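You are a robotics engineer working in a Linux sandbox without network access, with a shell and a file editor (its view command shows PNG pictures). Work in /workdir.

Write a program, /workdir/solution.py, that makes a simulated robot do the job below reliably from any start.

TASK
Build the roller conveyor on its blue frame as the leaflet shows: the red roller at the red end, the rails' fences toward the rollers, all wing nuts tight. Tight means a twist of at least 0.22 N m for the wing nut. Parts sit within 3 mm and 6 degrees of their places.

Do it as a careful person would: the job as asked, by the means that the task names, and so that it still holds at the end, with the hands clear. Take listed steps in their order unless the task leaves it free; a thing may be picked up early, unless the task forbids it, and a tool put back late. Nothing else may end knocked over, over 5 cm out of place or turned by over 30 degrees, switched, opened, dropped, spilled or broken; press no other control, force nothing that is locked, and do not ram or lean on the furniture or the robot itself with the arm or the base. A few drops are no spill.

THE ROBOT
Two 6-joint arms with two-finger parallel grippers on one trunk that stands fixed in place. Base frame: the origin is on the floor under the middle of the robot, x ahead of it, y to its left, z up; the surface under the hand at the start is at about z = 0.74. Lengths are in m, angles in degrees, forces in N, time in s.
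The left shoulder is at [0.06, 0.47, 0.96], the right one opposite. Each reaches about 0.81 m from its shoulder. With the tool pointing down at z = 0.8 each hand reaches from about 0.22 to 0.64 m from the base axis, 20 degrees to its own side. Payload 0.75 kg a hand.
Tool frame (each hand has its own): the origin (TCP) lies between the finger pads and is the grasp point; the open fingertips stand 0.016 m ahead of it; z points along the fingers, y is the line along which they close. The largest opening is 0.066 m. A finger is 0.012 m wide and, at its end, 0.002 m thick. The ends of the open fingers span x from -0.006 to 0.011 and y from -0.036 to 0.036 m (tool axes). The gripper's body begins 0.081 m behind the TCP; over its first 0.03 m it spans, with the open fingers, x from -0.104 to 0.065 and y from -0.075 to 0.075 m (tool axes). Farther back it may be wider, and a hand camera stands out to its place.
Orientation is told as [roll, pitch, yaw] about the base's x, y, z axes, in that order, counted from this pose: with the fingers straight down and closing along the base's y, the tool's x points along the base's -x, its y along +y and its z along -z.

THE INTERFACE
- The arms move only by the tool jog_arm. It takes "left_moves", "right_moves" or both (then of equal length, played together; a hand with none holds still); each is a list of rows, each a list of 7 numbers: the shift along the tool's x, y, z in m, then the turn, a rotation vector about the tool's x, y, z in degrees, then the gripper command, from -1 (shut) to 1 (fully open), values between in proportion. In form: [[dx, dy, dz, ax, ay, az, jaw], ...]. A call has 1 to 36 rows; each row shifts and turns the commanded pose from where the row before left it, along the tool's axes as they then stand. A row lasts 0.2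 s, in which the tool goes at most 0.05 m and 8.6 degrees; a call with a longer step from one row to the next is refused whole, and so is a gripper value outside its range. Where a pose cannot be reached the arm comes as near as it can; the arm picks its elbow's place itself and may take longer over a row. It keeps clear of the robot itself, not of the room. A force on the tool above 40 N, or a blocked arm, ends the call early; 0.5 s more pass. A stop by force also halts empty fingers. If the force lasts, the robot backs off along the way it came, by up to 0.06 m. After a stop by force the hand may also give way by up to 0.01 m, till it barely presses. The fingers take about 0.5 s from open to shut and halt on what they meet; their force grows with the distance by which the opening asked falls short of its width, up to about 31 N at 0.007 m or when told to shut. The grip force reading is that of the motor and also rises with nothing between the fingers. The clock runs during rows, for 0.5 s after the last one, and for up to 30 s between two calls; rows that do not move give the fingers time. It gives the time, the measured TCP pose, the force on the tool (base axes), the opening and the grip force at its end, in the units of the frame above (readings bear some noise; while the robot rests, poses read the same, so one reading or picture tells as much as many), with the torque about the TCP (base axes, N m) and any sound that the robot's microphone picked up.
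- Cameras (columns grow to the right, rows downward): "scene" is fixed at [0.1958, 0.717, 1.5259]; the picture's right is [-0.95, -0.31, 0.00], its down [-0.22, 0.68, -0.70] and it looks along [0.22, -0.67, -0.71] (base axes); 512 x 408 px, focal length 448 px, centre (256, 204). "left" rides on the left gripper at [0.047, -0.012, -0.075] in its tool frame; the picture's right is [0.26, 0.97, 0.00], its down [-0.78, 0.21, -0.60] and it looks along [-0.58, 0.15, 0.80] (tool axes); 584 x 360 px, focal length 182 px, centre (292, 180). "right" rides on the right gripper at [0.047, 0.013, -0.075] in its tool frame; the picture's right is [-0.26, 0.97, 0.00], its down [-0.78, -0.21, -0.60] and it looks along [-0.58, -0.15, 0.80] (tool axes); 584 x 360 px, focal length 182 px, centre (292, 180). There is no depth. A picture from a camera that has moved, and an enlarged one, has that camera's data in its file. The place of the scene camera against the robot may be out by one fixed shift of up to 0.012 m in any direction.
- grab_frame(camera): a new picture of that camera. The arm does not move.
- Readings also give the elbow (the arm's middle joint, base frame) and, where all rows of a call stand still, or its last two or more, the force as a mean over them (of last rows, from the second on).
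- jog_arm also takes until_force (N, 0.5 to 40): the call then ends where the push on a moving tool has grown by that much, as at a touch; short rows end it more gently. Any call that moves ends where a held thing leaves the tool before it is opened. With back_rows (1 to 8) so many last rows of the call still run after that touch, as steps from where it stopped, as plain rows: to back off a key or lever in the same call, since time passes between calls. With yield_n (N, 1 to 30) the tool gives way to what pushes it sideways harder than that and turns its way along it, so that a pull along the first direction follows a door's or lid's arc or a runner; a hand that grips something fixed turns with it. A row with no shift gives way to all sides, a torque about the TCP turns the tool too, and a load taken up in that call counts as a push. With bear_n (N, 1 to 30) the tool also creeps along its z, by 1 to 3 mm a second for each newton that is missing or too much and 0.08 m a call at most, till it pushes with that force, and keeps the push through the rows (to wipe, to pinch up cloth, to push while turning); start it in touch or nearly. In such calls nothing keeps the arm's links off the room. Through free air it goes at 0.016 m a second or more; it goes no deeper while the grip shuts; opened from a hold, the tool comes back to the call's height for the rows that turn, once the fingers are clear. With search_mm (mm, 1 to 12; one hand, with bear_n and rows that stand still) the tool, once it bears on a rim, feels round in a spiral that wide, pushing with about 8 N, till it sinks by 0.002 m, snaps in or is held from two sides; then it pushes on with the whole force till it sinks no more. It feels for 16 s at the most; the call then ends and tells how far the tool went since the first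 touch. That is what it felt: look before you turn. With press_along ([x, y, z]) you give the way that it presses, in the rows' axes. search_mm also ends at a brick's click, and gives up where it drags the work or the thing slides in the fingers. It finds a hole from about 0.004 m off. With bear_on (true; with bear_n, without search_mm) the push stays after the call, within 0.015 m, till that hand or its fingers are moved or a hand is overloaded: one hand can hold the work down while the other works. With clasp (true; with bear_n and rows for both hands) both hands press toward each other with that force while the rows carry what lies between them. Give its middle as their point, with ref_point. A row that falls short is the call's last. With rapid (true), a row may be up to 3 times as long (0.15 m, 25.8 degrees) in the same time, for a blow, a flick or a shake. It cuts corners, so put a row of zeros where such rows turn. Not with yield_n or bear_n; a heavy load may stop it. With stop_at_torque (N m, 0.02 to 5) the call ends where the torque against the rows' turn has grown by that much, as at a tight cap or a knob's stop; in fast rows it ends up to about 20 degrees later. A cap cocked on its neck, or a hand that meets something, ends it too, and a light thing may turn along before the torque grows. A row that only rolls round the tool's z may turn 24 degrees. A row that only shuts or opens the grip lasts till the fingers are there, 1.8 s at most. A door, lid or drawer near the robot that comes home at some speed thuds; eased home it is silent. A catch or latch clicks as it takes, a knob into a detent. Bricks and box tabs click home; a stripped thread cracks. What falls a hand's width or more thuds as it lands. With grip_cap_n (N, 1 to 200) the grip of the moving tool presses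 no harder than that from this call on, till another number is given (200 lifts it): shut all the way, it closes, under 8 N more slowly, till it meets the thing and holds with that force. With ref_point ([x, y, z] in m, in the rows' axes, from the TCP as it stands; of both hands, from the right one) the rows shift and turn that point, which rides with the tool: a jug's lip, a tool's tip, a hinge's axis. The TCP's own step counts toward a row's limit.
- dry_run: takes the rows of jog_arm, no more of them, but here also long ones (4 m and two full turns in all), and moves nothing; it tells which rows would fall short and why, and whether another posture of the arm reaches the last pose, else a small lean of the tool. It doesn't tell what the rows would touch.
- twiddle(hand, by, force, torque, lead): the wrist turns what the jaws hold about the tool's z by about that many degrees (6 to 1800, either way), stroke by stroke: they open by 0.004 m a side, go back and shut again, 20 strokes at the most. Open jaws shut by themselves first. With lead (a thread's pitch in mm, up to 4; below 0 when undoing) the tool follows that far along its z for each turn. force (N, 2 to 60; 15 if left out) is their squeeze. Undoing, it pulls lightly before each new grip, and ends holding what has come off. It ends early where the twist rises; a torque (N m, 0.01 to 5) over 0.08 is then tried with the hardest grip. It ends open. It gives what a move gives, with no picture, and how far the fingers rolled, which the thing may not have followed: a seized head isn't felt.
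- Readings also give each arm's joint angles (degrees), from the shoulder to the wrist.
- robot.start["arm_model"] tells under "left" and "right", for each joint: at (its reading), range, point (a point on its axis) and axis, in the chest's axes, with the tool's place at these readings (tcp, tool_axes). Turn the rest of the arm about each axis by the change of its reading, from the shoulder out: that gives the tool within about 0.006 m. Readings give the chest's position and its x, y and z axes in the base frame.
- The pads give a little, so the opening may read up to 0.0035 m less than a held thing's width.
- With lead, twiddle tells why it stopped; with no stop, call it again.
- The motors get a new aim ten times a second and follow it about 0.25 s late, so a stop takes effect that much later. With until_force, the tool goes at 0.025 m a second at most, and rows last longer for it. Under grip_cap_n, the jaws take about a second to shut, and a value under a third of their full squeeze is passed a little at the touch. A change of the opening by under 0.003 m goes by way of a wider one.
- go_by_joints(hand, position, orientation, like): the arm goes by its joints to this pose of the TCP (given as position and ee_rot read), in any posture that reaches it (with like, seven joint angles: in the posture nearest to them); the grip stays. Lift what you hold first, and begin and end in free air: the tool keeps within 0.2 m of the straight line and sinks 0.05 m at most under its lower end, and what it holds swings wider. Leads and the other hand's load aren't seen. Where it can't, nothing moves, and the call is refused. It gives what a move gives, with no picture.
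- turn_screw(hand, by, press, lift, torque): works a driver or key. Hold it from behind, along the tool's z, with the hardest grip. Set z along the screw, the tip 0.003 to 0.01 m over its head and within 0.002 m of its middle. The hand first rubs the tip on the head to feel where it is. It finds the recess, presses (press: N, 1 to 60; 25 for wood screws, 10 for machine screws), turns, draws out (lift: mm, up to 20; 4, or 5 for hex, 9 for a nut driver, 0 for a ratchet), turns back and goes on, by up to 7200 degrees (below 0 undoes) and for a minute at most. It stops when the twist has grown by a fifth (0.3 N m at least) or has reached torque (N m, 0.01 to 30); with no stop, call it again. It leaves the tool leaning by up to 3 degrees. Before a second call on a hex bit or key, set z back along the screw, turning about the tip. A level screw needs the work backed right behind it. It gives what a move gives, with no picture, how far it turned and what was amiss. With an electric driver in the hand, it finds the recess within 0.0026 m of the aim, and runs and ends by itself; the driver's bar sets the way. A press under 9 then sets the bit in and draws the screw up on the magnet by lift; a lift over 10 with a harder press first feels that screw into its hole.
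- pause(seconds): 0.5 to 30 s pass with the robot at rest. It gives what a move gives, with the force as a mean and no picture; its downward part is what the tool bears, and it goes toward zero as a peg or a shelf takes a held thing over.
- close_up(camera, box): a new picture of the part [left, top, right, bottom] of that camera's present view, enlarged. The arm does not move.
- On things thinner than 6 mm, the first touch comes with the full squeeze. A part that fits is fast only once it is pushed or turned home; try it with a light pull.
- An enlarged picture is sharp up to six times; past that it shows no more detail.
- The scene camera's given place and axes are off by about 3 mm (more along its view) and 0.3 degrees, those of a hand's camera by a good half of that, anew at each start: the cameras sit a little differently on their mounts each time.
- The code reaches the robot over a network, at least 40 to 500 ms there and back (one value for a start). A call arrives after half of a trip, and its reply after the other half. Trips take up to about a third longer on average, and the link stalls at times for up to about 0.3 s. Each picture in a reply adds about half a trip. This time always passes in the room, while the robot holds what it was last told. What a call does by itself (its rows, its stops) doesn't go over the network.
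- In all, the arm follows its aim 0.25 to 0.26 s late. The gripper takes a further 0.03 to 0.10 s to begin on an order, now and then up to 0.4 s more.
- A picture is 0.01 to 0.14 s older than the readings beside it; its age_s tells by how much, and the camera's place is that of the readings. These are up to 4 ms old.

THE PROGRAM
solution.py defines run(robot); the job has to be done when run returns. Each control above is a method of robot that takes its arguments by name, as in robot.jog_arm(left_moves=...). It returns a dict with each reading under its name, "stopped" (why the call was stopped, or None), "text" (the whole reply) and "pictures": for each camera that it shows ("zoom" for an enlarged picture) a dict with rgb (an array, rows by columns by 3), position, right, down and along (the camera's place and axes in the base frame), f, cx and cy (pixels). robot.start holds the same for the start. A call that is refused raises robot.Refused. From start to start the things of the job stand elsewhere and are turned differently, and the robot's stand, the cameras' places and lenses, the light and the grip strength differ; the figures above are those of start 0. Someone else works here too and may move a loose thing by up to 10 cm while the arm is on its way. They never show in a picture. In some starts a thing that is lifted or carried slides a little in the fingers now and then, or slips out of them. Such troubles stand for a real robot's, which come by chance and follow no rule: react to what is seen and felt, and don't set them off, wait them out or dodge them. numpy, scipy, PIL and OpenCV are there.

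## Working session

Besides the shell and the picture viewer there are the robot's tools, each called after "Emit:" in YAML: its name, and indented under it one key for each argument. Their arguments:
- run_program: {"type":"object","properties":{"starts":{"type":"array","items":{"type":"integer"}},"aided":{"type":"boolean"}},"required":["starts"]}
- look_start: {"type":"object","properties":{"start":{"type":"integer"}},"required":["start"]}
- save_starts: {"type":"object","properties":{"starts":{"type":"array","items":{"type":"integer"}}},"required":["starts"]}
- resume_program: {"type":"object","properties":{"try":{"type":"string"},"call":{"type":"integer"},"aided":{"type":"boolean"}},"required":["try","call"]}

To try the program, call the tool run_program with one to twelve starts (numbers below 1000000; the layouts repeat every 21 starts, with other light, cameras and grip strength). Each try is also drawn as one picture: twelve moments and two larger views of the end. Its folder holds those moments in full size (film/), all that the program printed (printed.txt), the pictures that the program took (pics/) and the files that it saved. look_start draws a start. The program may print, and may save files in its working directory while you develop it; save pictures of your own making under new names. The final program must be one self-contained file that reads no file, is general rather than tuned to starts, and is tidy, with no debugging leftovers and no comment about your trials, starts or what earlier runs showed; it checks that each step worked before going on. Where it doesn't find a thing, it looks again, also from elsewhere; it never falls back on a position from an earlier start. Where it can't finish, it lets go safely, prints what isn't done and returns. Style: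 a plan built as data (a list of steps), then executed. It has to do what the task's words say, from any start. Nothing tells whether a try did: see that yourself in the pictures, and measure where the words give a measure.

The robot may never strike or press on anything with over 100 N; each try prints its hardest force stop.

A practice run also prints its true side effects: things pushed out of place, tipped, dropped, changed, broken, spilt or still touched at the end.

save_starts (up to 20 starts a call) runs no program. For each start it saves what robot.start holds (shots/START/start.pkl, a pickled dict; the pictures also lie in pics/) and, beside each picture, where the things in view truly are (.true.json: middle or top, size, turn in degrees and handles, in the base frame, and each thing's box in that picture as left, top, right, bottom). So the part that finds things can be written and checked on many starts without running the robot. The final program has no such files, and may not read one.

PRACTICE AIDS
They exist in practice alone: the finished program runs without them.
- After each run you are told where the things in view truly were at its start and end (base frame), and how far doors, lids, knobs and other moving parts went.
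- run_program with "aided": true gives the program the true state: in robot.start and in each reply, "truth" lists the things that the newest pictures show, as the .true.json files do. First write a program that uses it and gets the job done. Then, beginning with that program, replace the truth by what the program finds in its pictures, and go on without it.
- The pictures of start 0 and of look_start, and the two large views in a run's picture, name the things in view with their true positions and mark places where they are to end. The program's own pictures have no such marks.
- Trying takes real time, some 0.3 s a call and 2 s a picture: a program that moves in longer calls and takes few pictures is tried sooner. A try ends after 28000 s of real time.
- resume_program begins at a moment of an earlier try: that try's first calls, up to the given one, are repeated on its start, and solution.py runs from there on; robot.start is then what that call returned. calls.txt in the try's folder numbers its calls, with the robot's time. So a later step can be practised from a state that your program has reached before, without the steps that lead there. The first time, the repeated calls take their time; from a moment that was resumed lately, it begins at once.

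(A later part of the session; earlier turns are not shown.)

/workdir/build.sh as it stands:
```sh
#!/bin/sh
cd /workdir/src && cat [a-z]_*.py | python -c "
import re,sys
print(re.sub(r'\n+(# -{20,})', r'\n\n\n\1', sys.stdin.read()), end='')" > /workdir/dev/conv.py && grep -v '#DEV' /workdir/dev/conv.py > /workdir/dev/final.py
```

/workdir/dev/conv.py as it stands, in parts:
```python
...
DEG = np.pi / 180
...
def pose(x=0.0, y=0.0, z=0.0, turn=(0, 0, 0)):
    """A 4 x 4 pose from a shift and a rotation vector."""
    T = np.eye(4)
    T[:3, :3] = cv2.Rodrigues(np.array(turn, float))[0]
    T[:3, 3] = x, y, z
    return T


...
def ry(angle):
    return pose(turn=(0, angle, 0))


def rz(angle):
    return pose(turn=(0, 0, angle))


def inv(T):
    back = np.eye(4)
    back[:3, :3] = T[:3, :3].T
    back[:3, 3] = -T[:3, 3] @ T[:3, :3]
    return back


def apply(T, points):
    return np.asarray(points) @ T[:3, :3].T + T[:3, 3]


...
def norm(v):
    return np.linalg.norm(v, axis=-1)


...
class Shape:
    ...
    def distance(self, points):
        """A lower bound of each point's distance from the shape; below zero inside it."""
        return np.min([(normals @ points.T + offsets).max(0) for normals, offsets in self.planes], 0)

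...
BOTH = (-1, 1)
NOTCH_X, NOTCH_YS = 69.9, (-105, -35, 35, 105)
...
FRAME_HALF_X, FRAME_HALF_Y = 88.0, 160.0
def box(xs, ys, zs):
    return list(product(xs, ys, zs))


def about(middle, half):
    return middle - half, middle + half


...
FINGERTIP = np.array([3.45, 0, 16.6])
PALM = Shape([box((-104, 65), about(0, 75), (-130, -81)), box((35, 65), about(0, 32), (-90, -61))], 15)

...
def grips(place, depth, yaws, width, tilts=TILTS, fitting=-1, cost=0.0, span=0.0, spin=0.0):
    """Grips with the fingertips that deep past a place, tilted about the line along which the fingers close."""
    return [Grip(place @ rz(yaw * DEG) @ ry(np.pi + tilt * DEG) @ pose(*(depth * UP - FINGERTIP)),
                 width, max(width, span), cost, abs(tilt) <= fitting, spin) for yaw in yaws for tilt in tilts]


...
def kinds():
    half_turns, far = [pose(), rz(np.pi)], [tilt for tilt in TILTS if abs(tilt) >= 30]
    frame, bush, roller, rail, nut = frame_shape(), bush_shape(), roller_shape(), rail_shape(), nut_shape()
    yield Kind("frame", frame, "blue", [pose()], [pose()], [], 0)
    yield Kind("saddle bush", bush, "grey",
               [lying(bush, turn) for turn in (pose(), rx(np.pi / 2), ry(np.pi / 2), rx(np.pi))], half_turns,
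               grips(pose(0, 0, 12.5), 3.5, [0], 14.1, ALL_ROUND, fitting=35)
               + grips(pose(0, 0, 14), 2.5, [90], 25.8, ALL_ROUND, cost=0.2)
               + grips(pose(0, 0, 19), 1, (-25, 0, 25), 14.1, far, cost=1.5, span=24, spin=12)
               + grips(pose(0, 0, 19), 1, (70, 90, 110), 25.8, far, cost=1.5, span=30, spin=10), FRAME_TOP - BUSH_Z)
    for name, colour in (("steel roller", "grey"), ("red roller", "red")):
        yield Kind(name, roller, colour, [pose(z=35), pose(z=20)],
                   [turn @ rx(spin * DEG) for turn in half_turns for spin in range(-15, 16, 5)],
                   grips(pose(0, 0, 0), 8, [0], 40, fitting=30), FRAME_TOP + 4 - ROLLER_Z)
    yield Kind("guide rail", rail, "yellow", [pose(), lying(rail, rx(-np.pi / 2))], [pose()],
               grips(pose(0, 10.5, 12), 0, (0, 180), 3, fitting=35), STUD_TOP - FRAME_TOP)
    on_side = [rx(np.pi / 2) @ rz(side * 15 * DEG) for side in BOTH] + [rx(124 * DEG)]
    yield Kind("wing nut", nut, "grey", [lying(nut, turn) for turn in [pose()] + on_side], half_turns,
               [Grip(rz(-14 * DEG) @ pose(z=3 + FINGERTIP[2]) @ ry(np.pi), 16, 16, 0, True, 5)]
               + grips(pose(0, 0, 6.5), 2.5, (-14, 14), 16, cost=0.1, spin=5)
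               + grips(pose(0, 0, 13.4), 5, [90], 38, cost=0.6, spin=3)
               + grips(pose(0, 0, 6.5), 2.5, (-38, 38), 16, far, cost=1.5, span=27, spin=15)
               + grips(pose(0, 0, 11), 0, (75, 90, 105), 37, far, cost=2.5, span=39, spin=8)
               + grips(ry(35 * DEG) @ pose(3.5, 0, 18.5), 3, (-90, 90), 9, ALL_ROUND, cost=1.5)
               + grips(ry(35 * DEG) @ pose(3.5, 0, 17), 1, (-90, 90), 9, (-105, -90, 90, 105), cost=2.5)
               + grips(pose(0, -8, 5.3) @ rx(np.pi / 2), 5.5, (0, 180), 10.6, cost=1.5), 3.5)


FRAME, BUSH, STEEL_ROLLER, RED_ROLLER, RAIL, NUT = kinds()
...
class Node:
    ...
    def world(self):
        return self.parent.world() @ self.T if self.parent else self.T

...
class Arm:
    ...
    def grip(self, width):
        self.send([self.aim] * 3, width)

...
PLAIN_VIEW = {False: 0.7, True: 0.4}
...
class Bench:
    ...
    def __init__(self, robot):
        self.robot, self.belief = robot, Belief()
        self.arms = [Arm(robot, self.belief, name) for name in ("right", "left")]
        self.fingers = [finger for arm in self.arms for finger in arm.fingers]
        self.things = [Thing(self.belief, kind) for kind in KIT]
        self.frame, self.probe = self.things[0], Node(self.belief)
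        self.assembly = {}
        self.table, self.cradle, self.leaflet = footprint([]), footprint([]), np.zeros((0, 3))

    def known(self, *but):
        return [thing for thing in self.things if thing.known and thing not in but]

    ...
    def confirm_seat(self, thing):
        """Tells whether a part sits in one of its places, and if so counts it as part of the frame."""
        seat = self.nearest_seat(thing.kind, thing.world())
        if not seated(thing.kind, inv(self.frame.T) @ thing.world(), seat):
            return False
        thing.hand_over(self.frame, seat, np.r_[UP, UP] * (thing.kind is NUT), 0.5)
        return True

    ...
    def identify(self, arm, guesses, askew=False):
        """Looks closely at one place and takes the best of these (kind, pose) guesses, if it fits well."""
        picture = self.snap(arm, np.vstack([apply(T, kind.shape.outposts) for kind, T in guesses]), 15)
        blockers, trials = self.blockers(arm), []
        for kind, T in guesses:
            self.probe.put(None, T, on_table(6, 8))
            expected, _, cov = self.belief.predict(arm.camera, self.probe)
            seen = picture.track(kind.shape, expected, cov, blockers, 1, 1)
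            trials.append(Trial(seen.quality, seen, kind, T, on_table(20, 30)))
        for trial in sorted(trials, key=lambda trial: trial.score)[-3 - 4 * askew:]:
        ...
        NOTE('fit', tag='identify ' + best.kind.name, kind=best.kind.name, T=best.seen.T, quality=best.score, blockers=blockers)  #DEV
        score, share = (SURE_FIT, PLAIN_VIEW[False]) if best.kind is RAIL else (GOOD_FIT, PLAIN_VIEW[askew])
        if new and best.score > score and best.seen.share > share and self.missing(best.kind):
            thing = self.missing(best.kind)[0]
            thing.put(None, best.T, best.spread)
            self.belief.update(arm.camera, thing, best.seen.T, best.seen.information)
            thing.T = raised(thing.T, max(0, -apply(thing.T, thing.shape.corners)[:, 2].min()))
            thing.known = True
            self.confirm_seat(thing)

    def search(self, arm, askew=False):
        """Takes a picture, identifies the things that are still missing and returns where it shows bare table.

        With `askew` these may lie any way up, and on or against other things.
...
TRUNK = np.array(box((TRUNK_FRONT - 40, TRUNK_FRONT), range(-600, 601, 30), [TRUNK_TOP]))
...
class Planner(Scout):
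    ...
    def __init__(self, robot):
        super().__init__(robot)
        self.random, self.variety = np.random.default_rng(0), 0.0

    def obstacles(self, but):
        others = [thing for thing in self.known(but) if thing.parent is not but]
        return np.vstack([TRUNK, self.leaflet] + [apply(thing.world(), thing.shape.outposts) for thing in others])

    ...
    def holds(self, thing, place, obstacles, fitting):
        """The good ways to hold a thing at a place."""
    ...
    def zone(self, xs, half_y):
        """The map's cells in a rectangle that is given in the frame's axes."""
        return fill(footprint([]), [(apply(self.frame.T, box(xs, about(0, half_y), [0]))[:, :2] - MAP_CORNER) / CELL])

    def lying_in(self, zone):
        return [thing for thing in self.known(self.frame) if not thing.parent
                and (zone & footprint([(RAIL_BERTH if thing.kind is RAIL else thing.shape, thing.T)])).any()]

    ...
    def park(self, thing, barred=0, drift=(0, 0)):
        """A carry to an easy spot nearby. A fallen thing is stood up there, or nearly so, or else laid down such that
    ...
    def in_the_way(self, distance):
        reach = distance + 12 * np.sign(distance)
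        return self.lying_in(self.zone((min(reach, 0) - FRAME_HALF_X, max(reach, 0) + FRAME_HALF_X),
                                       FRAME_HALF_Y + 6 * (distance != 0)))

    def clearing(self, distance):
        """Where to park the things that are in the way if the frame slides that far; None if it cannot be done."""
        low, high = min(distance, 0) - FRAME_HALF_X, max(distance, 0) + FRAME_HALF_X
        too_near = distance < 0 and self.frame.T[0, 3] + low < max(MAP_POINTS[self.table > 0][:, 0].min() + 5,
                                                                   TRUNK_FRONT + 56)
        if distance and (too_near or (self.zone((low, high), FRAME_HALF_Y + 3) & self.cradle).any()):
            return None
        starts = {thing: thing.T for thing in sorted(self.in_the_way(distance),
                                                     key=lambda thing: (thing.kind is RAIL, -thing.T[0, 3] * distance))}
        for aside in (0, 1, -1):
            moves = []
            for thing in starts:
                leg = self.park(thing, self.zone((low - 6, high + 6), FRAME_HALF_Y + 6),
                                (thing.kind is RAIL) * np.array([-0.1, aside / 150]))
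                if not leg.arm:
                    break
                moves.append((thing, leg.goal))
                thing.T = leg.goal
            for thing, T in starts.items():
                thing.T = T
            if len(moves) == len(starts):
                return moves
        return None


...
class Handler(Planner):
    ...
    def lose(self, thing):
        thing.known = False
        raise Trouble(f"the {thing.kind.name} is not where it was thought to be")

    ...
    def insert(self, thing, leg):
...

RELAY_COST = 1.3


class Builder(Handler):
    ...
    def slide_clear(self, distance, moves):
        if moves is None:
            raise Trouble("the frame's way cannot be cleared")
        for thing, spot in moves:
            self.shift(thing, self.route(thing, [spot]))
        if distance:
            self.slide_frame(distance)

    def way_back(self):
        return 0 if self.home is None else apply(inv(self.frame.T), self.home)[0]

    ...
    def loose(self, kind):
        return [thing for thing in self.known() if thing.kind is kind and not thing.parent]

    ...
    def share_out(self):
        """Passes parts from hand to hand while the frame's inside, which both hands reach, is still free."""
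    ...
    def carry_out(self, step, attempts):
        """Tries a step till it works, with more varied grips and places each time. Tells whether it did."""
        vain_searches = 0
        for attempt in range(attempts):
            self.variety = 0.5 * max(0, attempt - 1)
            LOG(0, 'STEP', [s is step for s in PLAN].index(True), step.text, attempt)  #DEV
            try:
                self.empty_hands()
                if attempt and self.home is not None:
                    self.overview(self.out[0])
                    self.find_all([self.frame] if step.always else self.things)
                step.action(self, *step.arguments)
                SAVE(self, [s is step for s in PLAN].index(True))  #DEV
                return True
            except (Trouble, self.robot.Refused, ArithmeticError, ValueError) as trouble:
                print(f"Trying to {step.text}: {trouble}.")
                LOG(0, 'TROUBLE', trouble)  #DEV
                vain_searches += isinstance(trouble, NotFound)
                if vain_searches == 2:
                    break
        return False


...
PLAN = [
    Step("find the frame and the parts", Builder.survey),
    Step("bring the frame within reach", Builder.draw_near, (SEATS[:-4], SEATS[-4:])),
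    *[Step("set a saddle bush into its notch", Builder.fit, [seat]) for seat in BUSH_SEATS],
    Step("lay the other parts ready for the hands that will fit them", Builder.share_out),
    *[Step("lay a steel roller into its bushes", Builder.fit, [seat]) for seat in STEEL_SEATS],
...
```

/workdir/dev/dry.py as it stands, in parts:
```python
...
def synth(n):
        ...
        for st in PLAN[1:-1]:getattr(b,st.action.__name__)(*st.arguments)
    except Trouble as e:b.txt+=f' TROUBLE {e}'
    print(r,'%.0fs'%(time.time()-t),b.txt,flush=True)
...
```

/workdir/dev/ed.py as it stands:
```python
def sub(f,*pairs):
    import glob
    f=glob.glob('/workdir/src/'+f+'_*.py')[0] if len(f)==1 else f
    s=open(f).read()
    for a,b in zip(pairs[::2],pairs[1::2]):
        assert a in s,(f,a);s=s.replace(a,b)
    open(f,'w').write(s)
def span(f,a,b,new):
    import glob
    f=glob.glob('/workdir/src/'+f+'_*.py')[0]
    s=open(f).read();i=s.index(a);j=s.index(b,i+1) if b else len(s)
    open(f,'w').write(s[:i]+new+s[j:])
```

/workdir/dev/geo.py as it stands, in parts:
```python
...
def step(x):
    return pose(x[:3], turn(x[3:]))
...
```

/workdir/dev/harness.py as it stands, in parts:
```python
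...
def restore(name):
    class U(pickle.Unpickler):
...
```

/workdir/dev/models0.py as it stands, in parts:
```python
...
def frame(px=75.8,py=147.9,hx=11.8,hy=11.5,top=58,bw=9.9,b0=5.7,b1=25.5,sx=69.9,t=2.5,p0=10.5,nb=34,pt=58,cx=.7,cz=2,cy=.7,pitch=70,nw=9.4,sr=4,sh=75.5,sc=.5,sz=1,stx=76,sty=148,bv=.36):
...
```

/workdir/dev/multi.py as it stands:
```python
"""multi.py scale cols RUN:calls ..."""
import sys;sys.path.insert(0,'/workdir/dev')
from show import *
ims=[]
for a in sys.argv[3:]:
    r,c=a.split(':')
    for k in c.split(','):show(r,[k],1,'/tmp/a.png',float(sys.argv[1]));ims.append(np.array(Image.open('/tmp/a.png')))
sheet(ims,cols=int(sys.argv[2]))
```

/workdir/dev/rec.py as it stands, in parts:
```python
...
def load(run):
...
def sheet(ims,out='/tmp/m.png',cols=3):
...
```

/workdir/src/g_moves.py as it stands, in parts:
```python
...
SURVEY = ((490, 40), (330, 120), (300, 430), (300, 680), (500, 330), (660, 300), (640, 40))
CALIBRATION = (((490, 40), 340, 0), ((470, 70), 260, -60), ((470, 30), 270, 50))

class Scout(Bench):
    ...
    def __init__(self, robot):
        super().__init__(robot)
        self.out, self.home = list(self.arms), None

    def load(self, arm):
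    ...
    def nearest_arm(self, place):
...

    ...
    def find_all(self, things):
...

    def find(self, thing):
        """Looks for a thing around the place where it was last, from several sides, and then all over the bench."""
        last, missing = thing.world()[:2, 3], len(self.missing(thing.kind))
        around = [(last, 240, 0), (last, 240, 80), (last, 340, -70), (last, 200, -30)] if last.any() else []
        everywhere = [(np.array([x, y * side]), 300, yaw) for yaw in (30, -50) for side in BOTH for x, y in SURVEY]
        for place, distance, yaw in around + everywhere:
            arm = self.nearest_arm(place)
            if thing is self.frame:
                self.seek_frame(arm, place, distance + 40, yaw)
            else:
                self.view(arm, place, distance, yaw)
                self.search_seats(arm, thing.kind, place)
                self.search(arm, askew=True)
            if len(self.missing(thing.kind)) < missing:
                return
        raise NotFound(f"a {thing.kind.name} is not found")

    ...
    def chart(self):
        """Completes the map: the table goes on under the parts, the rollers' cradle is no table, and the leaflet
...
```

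```bash
cd /workdir && export OMP_NUM_THREADS=1 OPENBLAS_NUM_THREADS=1 && cat dev/show.py && python dev/multi.py 1.5 2 031_start110:36,113 031_start112:37,116
```

```text
"""show.py run call[,call...] [cols] : overlays of the fits noted at these calls (raw with r suffix)"""
import sys;sys.path.insert(0,'/workdir/dev')
from harness import *
from rec import *
def overlay(p,items,blockers=(),k=1,im=None):
    if im is None:im=cv2.resize(p.rgb.astype(np.uint8),None,fx=k,fy=k,interpolation=cv2.INTER_CUBIC)
    for shape,T,*col in items:
        i=p.outline(shape,T,blockers)[0]
        for u,v in (p.pixels(apply(T,shape.points[i]))+.5)*k-.5:cv2.circle(im,(int(u*16),int(v*16)),10,col[0] if col else(0,255,0),-1,cv2.LINE_AA,4)
    return im
def show(run,calls,cols=3,out='/tmp/m.png',scale=1):
    L=load(run);pics={e[1]:e for e in L if e[0] in('grab_frame','close_up')};ims=[]
    for c in calls:
        raw=str(c).endswith('r');n=int(str(c).rstrip('ra'));n=max(k for k in pics if k<=n);p=Picture(picture(run,pics[n]));im=p.rgb.astype(np.uint8).copy();y=14
        cv2.putText(im,f'{n}',(4,y),0,.5,(255,255,0),1,cv2.LINE_AA)
        for e in L:
            if e[0]=='fit' and e[1]==n and not raw:
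                k=e[2];bl=[(SHAPES[s],T) for s,T in k['blockers']]
                if k.get('T0') is not None and k['quality']<.6:overlay(p,[(SHAPES[k['kind']],k['T0'],(255,0,255))],bl,im=im)
                if str(c).endswith('a'):overlay(p,[(s_,T_,(0,255,255)) for s_,T_ in bl],im=im)
                overlay(p,[(SHAPES[k['kind']],k['T'])],bl,im=im);cv2.putText(im,f"{k['tag']} {k['quality']:.2f}",(44,y),0,.5,(255,255,0),1,cv2.LINE_AA);y+=15
        ims.append(im if scale==1 else cv2.resize(im,None,fx=scale,fy=scale,interpolation=cv2.INTER_AREA))
    sheet(ims,out,cols)
if __name__=='__main__':show(sys.argv[1],sys.argv[2].split(','),int(sys.argv[3]) if len(sys.argv)>3 else 3,scale=float(sys.argv[4]) if len(sys.argv)>4 else 1)
```

View /tmp/m.png

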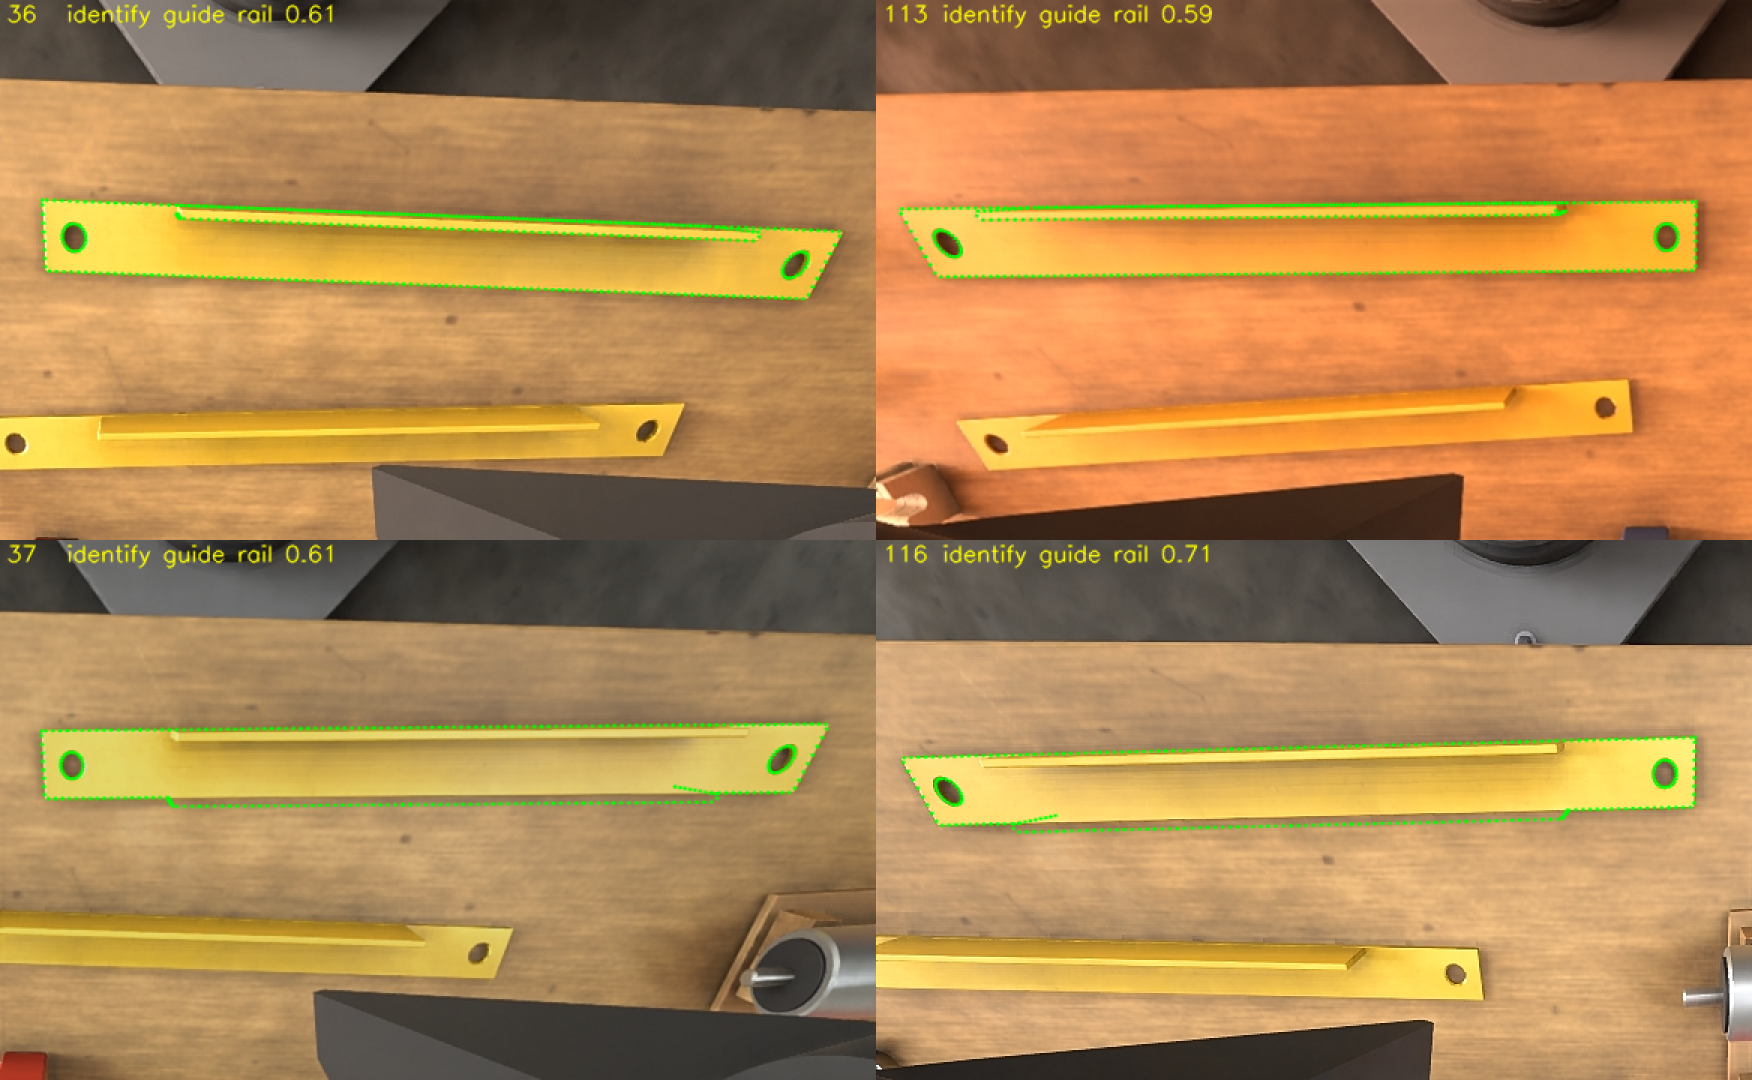

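```bash
cd /workdir && grep -n -v -E '^[0-9]+ [0-9.]+ s (jog_arm|close_up|grab_frame)$' runs/030_start118/calls.txt runs/030_start119/calls.txt runs/030_start127/calls.txt | cut -c1-200 | head; ls runs/030_start118/pics | grep png | sort -n | tail -62 | tr '\n' ' '; cat runs/030_start118/pics/$(ls runs/030_start118/pics | grep json | sort -n | tail -1)
```

```text
494_zoom.png 499_zoom.png 505_zoom.png 507_zoom.png 512_zoom.png 515_zoom.png 520_zoom.png 527_zoom.png 529_zoom.png 530_zoom.png 533_zoom.png 534_zoom.png 551_zoom.png 554_zoom.png 557_zoom.png 561_zoom.png 565_zoom.png 568_zoom.png 574_zoom.png 577_zoom.png 581_zoom.png 587_zoom.png 589_zoom.png 594_zoom.png 599_zoom.png 603_zoom.png 611_zoom.png 614_zoom.png 619_zoom.png 622_zoom.png 624_zoom.png 631_zoom.png 634_zoom.png 639_zoom.png 642_zoom.png 646_zoom.png 653_zoom.png 656_zoom.png 661_zoom.png 664_zoom.png 667_zoom.png 671_zoom.png 673_zoom.png 678_zoom.png 682_zoom.png 686_zoom.png 697_zoom.png 699_right.png 700_zoom.png 702_zoom.png 704_zoom.png 706_zoom.png 708_zoom.png 710_zoom.png 712_zoom.png 714_zoom.png 716_zoom.png 718_zoom.png 720_zoom.png 722_zoom.png 725_zoom.png 727_zoom.png {"position": [0.3618, -0.0861, 1.0234], "right": [0.0106, 0.9887, 0.1495], "down": [0.7289, -0.11, 0.6758], "along": [0.6846, 0.1017, -0.7219], "f": 294.5, "cx": 281.7, "cy": 290.7, "age_s": 0.053}
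```

```bash
cd /workdir && cat > dev/pp.py <<'E'
"""pp.py cols scale RUN:n,n ... : raw pictures by file number"""
import sys;sys.path.insert(0,'/workdir/dev')
from rec import *
import cv2
ims=[]
for a in sys.argv[3:]:
    r,ns=a.split(':')
    for n in ns.split(','):
        f=glob.glob(f'/workdir/runs/{r}/pics/{int(n):03d}_*.png')[0]
        im=cv2.resize(np.array(Image.open(f).convert('RGB')),None,fx=float(sys.argv[2]),fy=float(sys.argv[2]),interpolation=cv2.INTER_AREA);cv2.putText(im,n,(5,20),0,.6,(255,255,0),2);ims.append(im)
sheet(ims,cols=int(sys.argv[1]))
E
python dev/pp.py 4 .7 030_start118:661,664,667,671,682,686,697,700; python - <<'E'
import glob,json,os,numpy as np
from PIL import Image
o=[]
for f in sorted(glob.glob('/workdir/runs/030_start119/pics/*.png'),key=lambda f:int(os.path.basename(f).split('_')[0])):
    n=int(os.path.basename(f).split('_')[0])
    if 520<n<860:
        j=json.load(open(f[:-3]+'json'));im=np.array(Image.open(f).convert('RGB')).astype(int);red=((im[...,0]>2.2*im[...,1])&(im[...,0]>90)).mean()
        o.append(f"{n}:{j['position'][0]*1000:.0f},{j['position'][1]*1000:.0f},{j['position'][2]*1000-740:.0f}"+'R'*int(red>.15))
print(' '.join(o))
E
```

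```text
528:337,2,110 531:339,4,157 534:629,-291,102 539:633,-295,63 546:632,-293,95 549:246,99,91 554:248,101,104 557:295,136,143 561:297,132,108 564:295,133,138 567:496,47,179 568:496,47,179 571:500,46,174 572:500,46,174 592:498,45,142 595:498,44,192 599:564,-386,132 603:569,-383,96 608:572,-382,127 611:433,20,136 616:436,25,140 621:361,1,127 625:362,-5,94 631:364,-5,124 633:275,188,134 638:272,193,137 642:675,-404,104 646:679,-397,74 651:682,-399,105 654:321,-12,113 659:676,-403,104 664:682,-400,112 668:347,-62,284 670:673,-398,115 674:680,-398,75 680:680,-397,102 683:320,-12,113 688:679,-398,102 694:683,-396,114 697:346,-60,283 699:678,-396,115 702:682,-394,78 712:683,-396,104 715:320,-12,113 721:679,-399,106 726:684,-397,116 729:346,-62,283 731:678,-390,114 735:681,-396,78 741:681,-393,100 744:319,-7,115 750:344,-2,104 754:370,53,127 758:372,50,95 762:371,52,120 764:257,262,131 769:256,264,136 772:433,288,154 774:433,289,116 779:434,290,141 781:400,52,132 786:397,51,142 790:417,31,140 794:416,36,106 799:418,39,127 802:359,-269,150R 807:359,-269,156 810:367,253,165 814:367,249,128 817:366,250,153 819:440,-29,164 820:440,-29,163 826:439,-34,161 827:439,-34,161 843:437,-31,135 850:436,-33,190 853:504,297,160 856:506,300,116 859:503,301,137
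```

View /tmp/m.png

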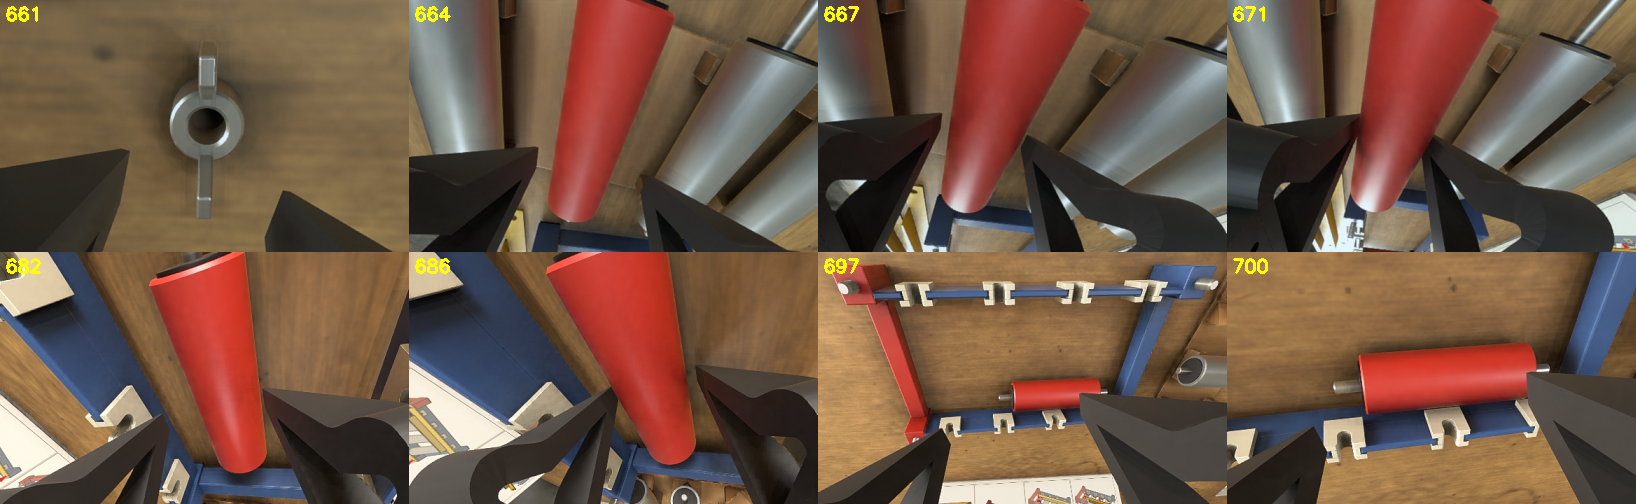

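```bash
cd /workdir && python dev/pp.py 3 .8 030_start119:646,651,654,668,744,750; for n in 654 744 750; do cat runs/030_start119/pics/${n}_zoom.json; echo; done; ls runs/030_start119/film; sed -n 598,612p runs/030_start119/calls.txt | tr '\n' ';'
```

```text
{"position": [0.3213, -0.0121, 0.8528], "right": [-0.7866, 0.1943, -0.5861], "down": [-0.2916, 0.7198, 0.63], "along": [0.5442, 0.6664, -0.5096], "f": 988.6, "cx": 386.6, "cy": 381.1, "age_s": 0.026}
{"position": [0.3189, -0.0069, 0.8553], "right": [-0.7787, 0.1791, -0.6013], "down": [-0.2933, 0.7433, 0.6012], "along": [0.5547, 0.6444, -0.5262], "f": 999.9, "cx": 390.4, "cy": 388.4, "age_s": 0.039}
{"position": [0.344, -0.0017, 0.8436], "right": [-0.7767, 0.2417, -0.5817], "down": [-0.2671, 0.71, 0.6517], "along": [0.5704, 0.6615, -0.4868], "f": 1094.0, "cx": 250.9, "cy": 514.2, "age_s": 0.032}
00_0s.png
01_73s.png
02_123s.png
03_255s.png
04_393s.png
05_671s.png
06_832s.png
07_1143s.png
08_1415s.png
09_1932s.png
10_2260s.png
11_2550s.png
598 1000.9 s jog_arm;599 1002.5 s jog_arm;600 1010.5 s jog_arm;601 1012.9 s jog_arm;602 1013.2 s close_up;603 1015.3 s jog_arm;604 1017.1 s jog_arm;605 1018.6 s jog_arm;606 1020.6 s jog_arm;607 1021.0 s close_up;608 1023.0 s jog_arm;609 1029.4 s jog_arm;610 1029.7 s close_up;611 1038.5 s jog_arm;612 1038.8 s close_up;
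```

View /tmp/m.png

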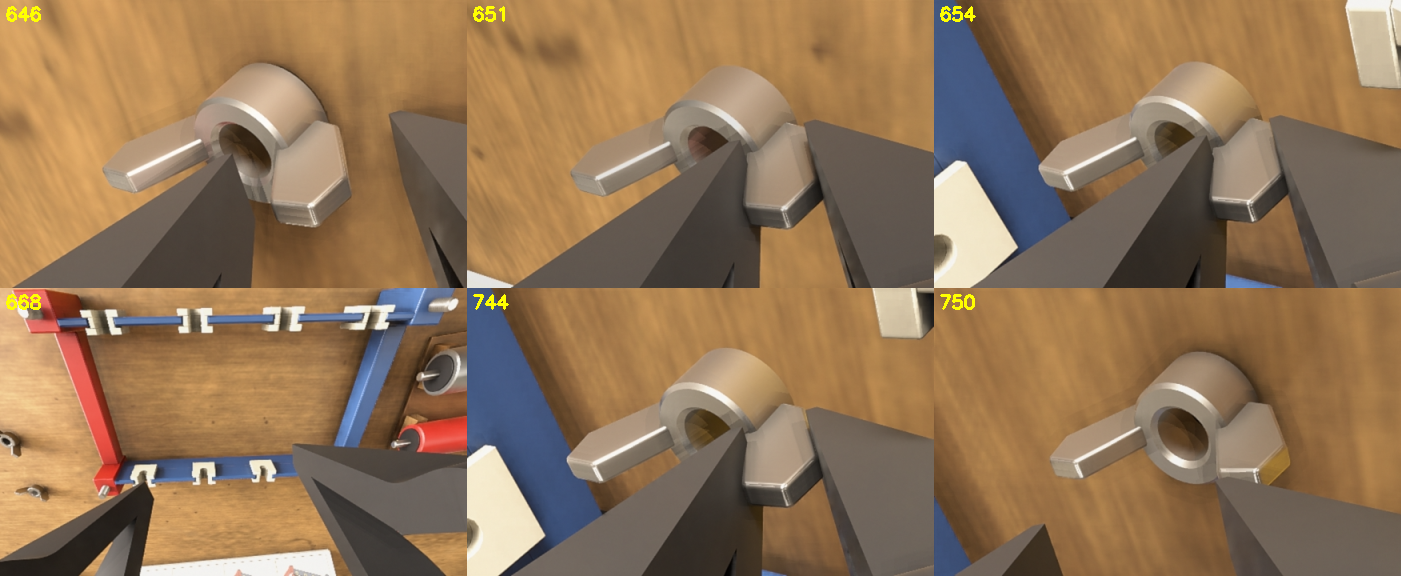

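```bash
cd /workdir && ls runs/030_start127/pics | grep -E '(left|right).png' | sort -n | tr '\n' ' '; python - <<'E'
import glob,os,subprocess
fs=sorted(glob.glob('/workdir/runs/030_start127/pics/*.png'),key=lambda f:int(os.path.basename(f).split('_')[0]))
ns=[int(os.path.basename(f).split('_')[0]) for f in fs]
W=[k for k,f in enumerate(fs) if 'zoom' not in f and ns[k]>600]
print([ (ns[k],ns[k-5:k+3]) for k in W])
E
```

```text
000_left.png 000_right.png 004_right.png 006_right.png 009_right.png 016_right.png 040_right.png 060_right.png 072_right.png 083_right.png 092_right.png 101_right.png 110_left.png 113_left.png 115_left.png 122_left.png 129_left.png 134_left.png 136_left.png 138_left.png 141_left.png 143_left.png 267_right.png 271_right.png 334_right.png 371_right.png 375_right.png 476_left.png 531_left.png 534_left.png 563_right.png 599_left.png 603_left.png 680_right.png 707_right.png 725_right.png 731_right.png 785_left.png 790_left.png 825_left.png 828_left.png 869_left.png 898_left.png 903_left.png 968_left.png 974_left.png 977_left.png 980_left.png 981_left.png 989_left.png 1213_left.png 1246_right.png 1270_right.png 1297_right.png 1368_right.png 1389_right.png 1573_left.png 1602_right.png [(603, [591, 596, 598, 599, 602, 603, 621, 624]), (680, [663, 667, 671, 674, 678, 680, 681, 683]), (707, [685, 694, 697, 702, 705, 707, 708, 710]), (725, [708, 710, 713, 719, 723, 725, 726, 727]), (731, [723, 725, 726, 727, 728, 731, 732, 734]), (785, [772, 775, 778, 782, 784, 785, 789, 790]), (790, [778, 782, 784, 785, 789, 790, 799, 810]), (825, [810, 813, 816, 822, 824, 825, 827, 828]), (828, [816, 822, 824, 825, 827, 828, 839, 849]), (869, [857, 862, 864, 865, 868, 869, 880, 884]), (898, [884, 887, 890, 895, 897, 898, 902, 903]), (903, [890, 895, 897, 898, 902, 903, 920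, 931]), (968, [947, 948, 958, 962, 965, 968, 974, 977]), (974, [948, 958, 962, 965, 968, 974, 977, 978]), (977, [958, 962, 965, 968, 974, 977, 978, 980]), (980, [965, 968, 974, 977, 978, 980, 981, 989]), (981, [968, 974, 977, 978, 980, 981, 989, 992]), (989, [974, 977, 978, 980, 981, 989, 992, 994]), (1213, [1182, 1188, 1195, 1196, 1202, 1213, 1214, 1218]), (1246, [1228, 1231, 1232, 1240, 1242, 1246, 1247, 1256]), (1270, [1242, 1246, 1247, 1256, 1262, 1270, 1271, 1281]), (1297, [1262, 1270, 1271, 1281, 1291, 1297, 1298, 1304]), (1368, [1350, 1355, 1358, 1360, 1366, 1368, 1369, 1371]), (1389, [1374, 1377, 1379, 1384, 1387, 1389, 1390, 1391]), (1573, [1511, 1514, 1568, 1570, 1571, 1573, 1574, 1576]), (1602, [1587, 1596, 1597, 1599, 1600, 1602, 1603, 1606])]
```

```bash
cd /workdir && python dev/pp.py 5 .6 030_start127:667,671,674,681,683,694,702,708,713,719,726,734,1350,1355,1358,1360,1369,1379,1384,1390
```

```text
(no output)
```

View /tmp/m.png

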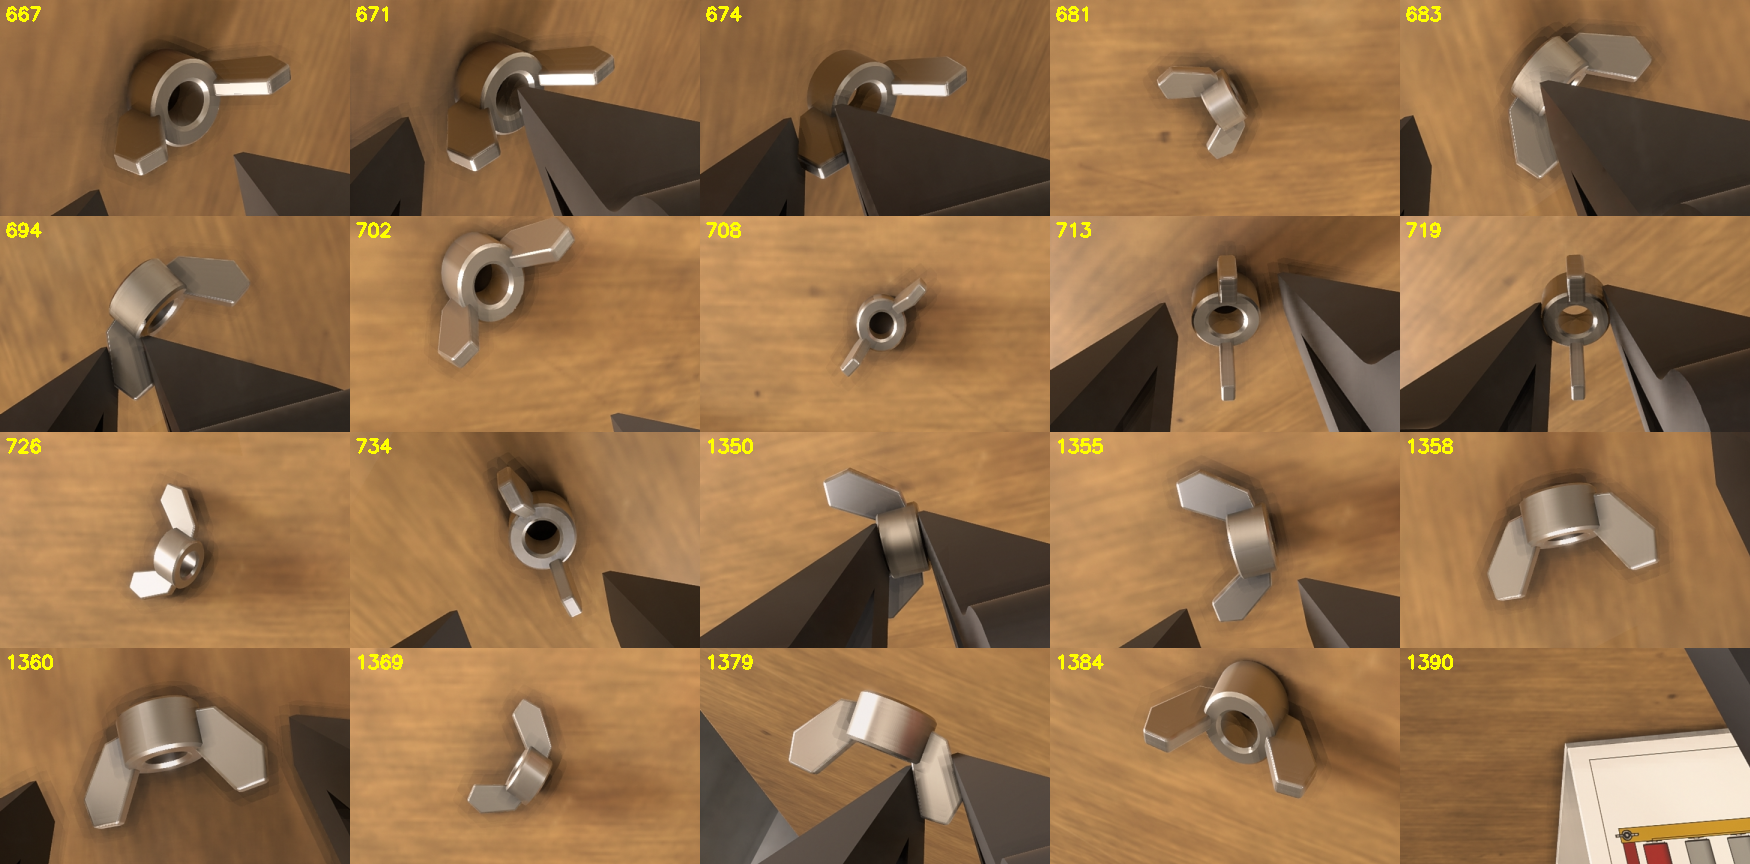

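```bash
cd /workdir && export OMP_NUM_THREADS=1 OPENBLAS_NUM_THREADS=1 && cat > /tmp/f.py <<'E'
import sys;sys.path.insert(0,'/workdir/dev')
from harness import *
for r in (44,52,59):
    b=restore(f'/workdir/runs/028_start{r}/state_end.pkl');b.variety=0
    for t in b.known():
        if t.kind in (NUT,BUSH) and t.T[2,2]<.9:
            H=b.holds(t,t.T,b.obstacles(t),False);F=b.holds(t,t.T,TRUNK,False);p=b.park(t)
            d=lambda H:sorted({(l.grip.width,round(np.arccos(-(t.T@l.hold)[2,2])/DEG)) for l in H})[:6]
            print(r,t.kind.name,t.T[:3,3].round(),t.T[2,:3],'low %.1f'%apply(t.T,t.shape.corners)[:,2].min(),'gap %.0f'%t.shape.distance(apply(inv(t.T),b.obstacles(t))).min(),d(H),'free',d(F),'park %.1f'%p.cost)
E
timeout 300 python /tmp/f.py
```

```text
Traceback (most recent call last):
  File "/tmp/f.py", line 4, in <module>
    b=restore(f'/workdir/runs/028_start{r}/state_end.pkl');b.variety=0
  File "/workdir/dev/harness.py", line 33, in restore
    b=U(open(name,'rb')).load();b.fingers=[f for a in b.arms for f in a.fingers];return b
        ~~~~^^^^^^^^^^^
FileNotFoundError: [Errno 2] No such file or directory: '/workdir/runs/028_start44/state_end.pkl'
```

```bash
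cd /workdir && export OMP_NUM_THREADS=1 OPENBLAS_NUM_THREADS=1 && sed -i 's/state_end/state_21/' /tmp/f.py && timeout 300 python /tmp/f.py
```

```text
44 saddle bush [ 4.  0. 25.] [ 0.01 -0.01 -1.  ] low -2.4 gap 57 [(14.1, 1), (14.1, 25), (14.1, 45), (25.8, 1), (25.8, 25)] free [(14.1, 1), (14.1, 25), (14.1, 45), (25.8, 1), (25.8, 25)] park 6.5
44 wing nut [ 485. -152.   13.] [-0.    0.83 -0.56] low 0.0 gap 24 [] free [] park inf
44 wing nut [ 606. -201.   13.] [ 0.    0.83 -0.56] low 0.0 gap 20 [] free [] park inf
44 wing nut [ 401. -249.    8.] [-0.26  0.97 -0.  ] low -0.0 gap 3 [(37, 40)] free [(9, 12), (9, 14), (9, 15), (9, 20), (9, 27), (9, 33)] park 6.4
52 saddle bush [ 3.  0. 25.] [-0.   -0.01 -1.  ] low -1.9 gap 55 [(14.1, 0), (14.1, 25), (14.1, 45), (25.8, 0), (25.8, 25)] free [(14.1, 0), (14.1, 25), (14.1, 45), (25.8, 0), (25.8, 25)] park 6.6
52 saddle bush [ 497. -204.    7.] [-0.  1.  0.] low 0.0 gap 3 [] free [(25.8, 0), (25.8, 10), (25.8, 15)] park inf
52 saddle bush [571. -77.  16.] [-0.96  0.26 -0.06] low -0.1 gap -3 [] free [(14.1, 16), (14.1, 20), (14.1, 32), (14.1, 46), (14.1, 50)] park inf
52 wing nut [418. 127.   8.] [-0.26  0.97 -0.  ] low 0.0 gap -1 [] free [(9, 12), (9, 14), (9, 15), (9, 20), (9, 27), (9, 45)] park inf
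52 wing nut [591. 125.   8.] [ 0.26  0.97 -0.  ] low 0.0 gap -2 [] free [(9, 15), (9, 27), (9, 45), (10.6, 15), (10.6, 20), (10.6, 25)] park inf
59 saddle bush [ 4.  0. 26.] [-0. -0. -1.] low -1.2 gap 54 [(14.1, 0), (14.1, 25), (14.1, 45), (25.8, 0), (25.8, 25)] free [(14.1, 0), (14.1, 25), (14.1, 45), (25.8, 0), (25.8, 25)] park 9.5
59 saddle bush [422. 268.  55.] [-0.  0. -1.] low 28.0 gap 0 [] free [(14.1, 0), (14.1, 25), (14.1, 45), (25.8, 0), (25.8, 25), (25.8, 45)] park inf
59 wing nut [572. 261.   8.] [-0.26  0.97 -0.  ] low -0.0 gap -4 [] free [(9, 14), (9, 15), (9, 27), (9, 45), (10.6, 0), (10.6, 5)] park inf
```

```bash
cd /workdir && export OMP_NUM_THREADS=1 OPENBLAS_NUM_THREADS=1 && cat > /tmp/e.py <<'E'
import sys;sys.path.insert(0,'/workdir/dev')
from ed import *
sub('a','box((35, 65), about(0, 32), (-90, -61))','box((30, 72), about(0, 47), (-100, -58))')
sub('b','''               + grips(ry(35 * DEG) @ pose(3.5, 0, 18.5)''','''               + grips(pose(0, 0, 13.4), 2.5, [90], 38, (-145, -125, -105, 105, 125, 145), cost=2.5)
               + grips(ry(35 * DEG) @ pose(3.5, 0, 18.5)''')
sub('f','''        self.assembly = {}
''','''        self.assembly, self.hunches = {}, {}
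''','''            self.confirm_seat(thing)

''','''            self.confirm_seat(thing)
        elif new and best.score > 0.45 and best.seen.share > PLAIN_VIEW[True]:
            self.hunches.setdefault(best.kind.name, []).append(best)

''','''"""Looks closely at one place and takes the best of these (kind, pose) guesses, if it fits well."""''',
'''"""Looks closely at one place and takes the best of these (kind, pose) guesses, if it fits well. One that
        nearly fits is kept as a hunch."""''')
span('g','''    def find(self, thing):''','''            arm = self.nearest_arm(place)
            if thing is self.frame''','''    def lookouts(self, thing):
        """Where to look for a thing: from several sides at the place where it was last and at the best hunch, and
        all over the bench."""
        def around(T):
            return [(T[:2, 3] + (shift, 0), distance, yaw) for shift, distance, yaw in CLOSE_VIEWS]

        def unclaimed(hunch):
            return all(norm((other.world() - hunch.T)[:2, 3]) > 20 for other in self.known())

        if thing.world()[:2, 3].any():
            self.hunches.clear()
            yield from around(thing.world())
        for yaw in (30, -50):
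            hunches = list(filter(unclaimed, self.hunches.pop(thing.kind.name, [])))
            if hunches:
                yield from around(max(hunches, key=lambda hunch: hunch.score).T)
            for side, (x, y) in product(BOTH, SURVEY):
                yield (x, y * side) + self.random.uniform(-40, 40, 2), 300, yaw

    def find(self, thing):
        missing = len(self.missing(thing.kind))
        for place, distance, yaw in self.lookouts(thing):
''')
sub('g','''CALIBRATION = (''','''CLOSE_VIEWS = ((0, 240, 0), (0, 240, 80), (-50, 300, 10), (0, 340, -70), (0, 200, -30))
CALIBRATION = (''','''        self.out, self.home = list(self.arms), None
''','''        self.out, self.home, self.random = list(self.arms), None, np.random.default_rng(0)
''')
sub('h','''        self.random, self.variety = np.random.default_rng(0), 0.0
''','''        self.variety = 0.0
''','''    def clearing(self, distance):''','''    def clearing(self, distance, but=None):''','''        starts = {thing: thing.T for thing in sorted(self.in_the_way(distance),
                                                     key=lambda thing: (thing.kind is RAIL, -thing.T[0, 3] * distance))}
''','''        things = sorted(self.in_the_way(distance), key=lambda thing: (thing.kind is RAIL, -thing.T[0, 3] * distance))
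        starts = {thing: thing.T for thing in things if thing is not but}
''')
sub('j','''    def way_back(self):''','''    def set_free(self):
        """Slides the frame off a part that lies too close against its side to be taken. Where there is no room for
        that, the frame first nudges the part the other way."""
        for thing in self.lying_in(self.zone(about(0, FRAME_HALF_X + 8), FRAME_HALF_Y)):
            x, _, z = apply(inv(self.frame.T) @ thing.T, thing.shape.middle)
            if abs(x) < 20 or z > 30 or self.park(thing).arm:
                continue
            off = ELBOW_ROOM * np.sign(x * (NOTCH_X - abs(x)))
            for distance in (off, -off):
                moves = self.clearing(distance, thing)
                if moves is not None:
                    self.slide_clear(distance, moves)
                    self.slide_clear(off * (distance != off), [])
                    self.lose(thing)

    def way_back(self):''','''RELAY_COST = 1.3
''','''RELAY_COST, ELBOW_ROOM = 1.3, 35
''','''                    self.find_all([self.frame] if step.always else self.things)
''','''                    self.find_all([self.frame] if step.always else self.things)
                    if not step.always:
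                        self.set_free()
''')
E
python /tmp/e.py && ./build.sh && sed -n '/def lookouts/,/raise NotFound/p' src/g_moves.py | tail -16
cat > dev/stuck.py <<'E'
import sys;sys.path.insert(0,'/workdir/dev')
from dry import *
G.level=-1
for a in sys.argv[1:]:
  for x in (45,-45):
    b=synth(int(a));b.__class__=Dry;b.chart();t=time.time();b.txt='';b.shown=1;b.home=b.frame.T[:3,3]
    try:
        for k,st in list(enumerate(PLAN))[1:-1]:
            if k==10:
                b.txt='';R=b.loose(RED_ROLLER)[0];R.known=False;b.share_out();R.known=True;b.txt+=' |'
                R.T=b.frame.T@pose(x,40,20)@rz(np.pi/2);F=b.frame.T
                try:b.set_free()
                except Trouble:
                    R.known=True
                    if abs(b.frame.T-F).max()<1:R.T=pose(x=-35*np.sign(x))@R.T
            getattr(b,st.action.__name__)(*st.arguments)
    except Trouble as e:b.txt+=f' TROUBLE {e}'
    import re
    print(a,x,'%.0fs'%(time.time()-t),re.sub(r' c[\d.]+/\d+','',b.txt.split('|')[1]),flush=True)
E
(timeout 500 python dev/stuck.py 13 10 > /tmp/s1.txt 2>&1 &); timeout 500 python dev/stuck.py 14 12; sleep 5; cat /tmp/s1.txt
```

```text
            for side, (x, y) in product(BOTH, SURVEY):
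                yield (x, y * side) + self.random.uniform(-40, 40, 2), 300, yaw

    def find(self, thing):
        missing = len(self.missing(thing.kind))
        for place, distance, yaw in self.lookouts(thing):
            arm = self.nearest_arm(place)
            if thing is self.frame:
                self.seek_frame(arm, place, distance + 40, yaw)
            else:
                self.view(arm, place, distance, yaw)
                self.search_seats(arm, thing.kind, place)
                self.search(arm, askew=True)
            if len(self.missing(thing.kind)) < missing:
                return
        raise NotFound(f"a {thing.kind.name} is not found")
14 45 14s  <35> roR14/10* roL10/18 roL0/10 roL7/5 roR0 raR0* raR15 raL0 nuL0 nuL0 nuR0 nuR0 <70> ctr[0.0, 0.3, 0.7, 0.1]
14 -45 15s  <35> <-35> roR11/10* roL10/18 roL0/5 roL7/5 roR0 raR0 raL0 nuL0 nuL0 nuR0 nuR0 <105> ctr[0.0, 0.3, 0.7, 0.1]
12 45 10s  <35> nuL0* roR21/15* roL25/29 roL11/18 roL21/15 roR0 raR30 raL15 <-80> nuL0 nuL0 nuR0 nuR0 <150> ctr[0.2, 1.6, 2.4, 0.7]
12 -45 15s  <35> <-35> roR16* roL15/21 roL11/14 roL18/10 roR0 raR20 raL10 <-48> nuL0 nuL0 nuR0 nuR0 <153> ctr[0.2, 1.1, 2.4, 0.7]
13 45 23s  <35> nuL0* roR11/5* roL20/25 roL5/16 roL0/5 roR0 raR15 raR5 <-48> nuL0 nuL0 nuR0 nuR0 <118> ctr[0.0, 0.3, 1.3, 0.3]
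13 -45 29s  raR0* <-35> roR5/0* roL10/18 roL5/7 roL0 roR0 raR5 raR5 nuL0 nuL0 nuR0 nuR0 <140> ctr[0.0, 0.3, 0.9, 0.3]
```

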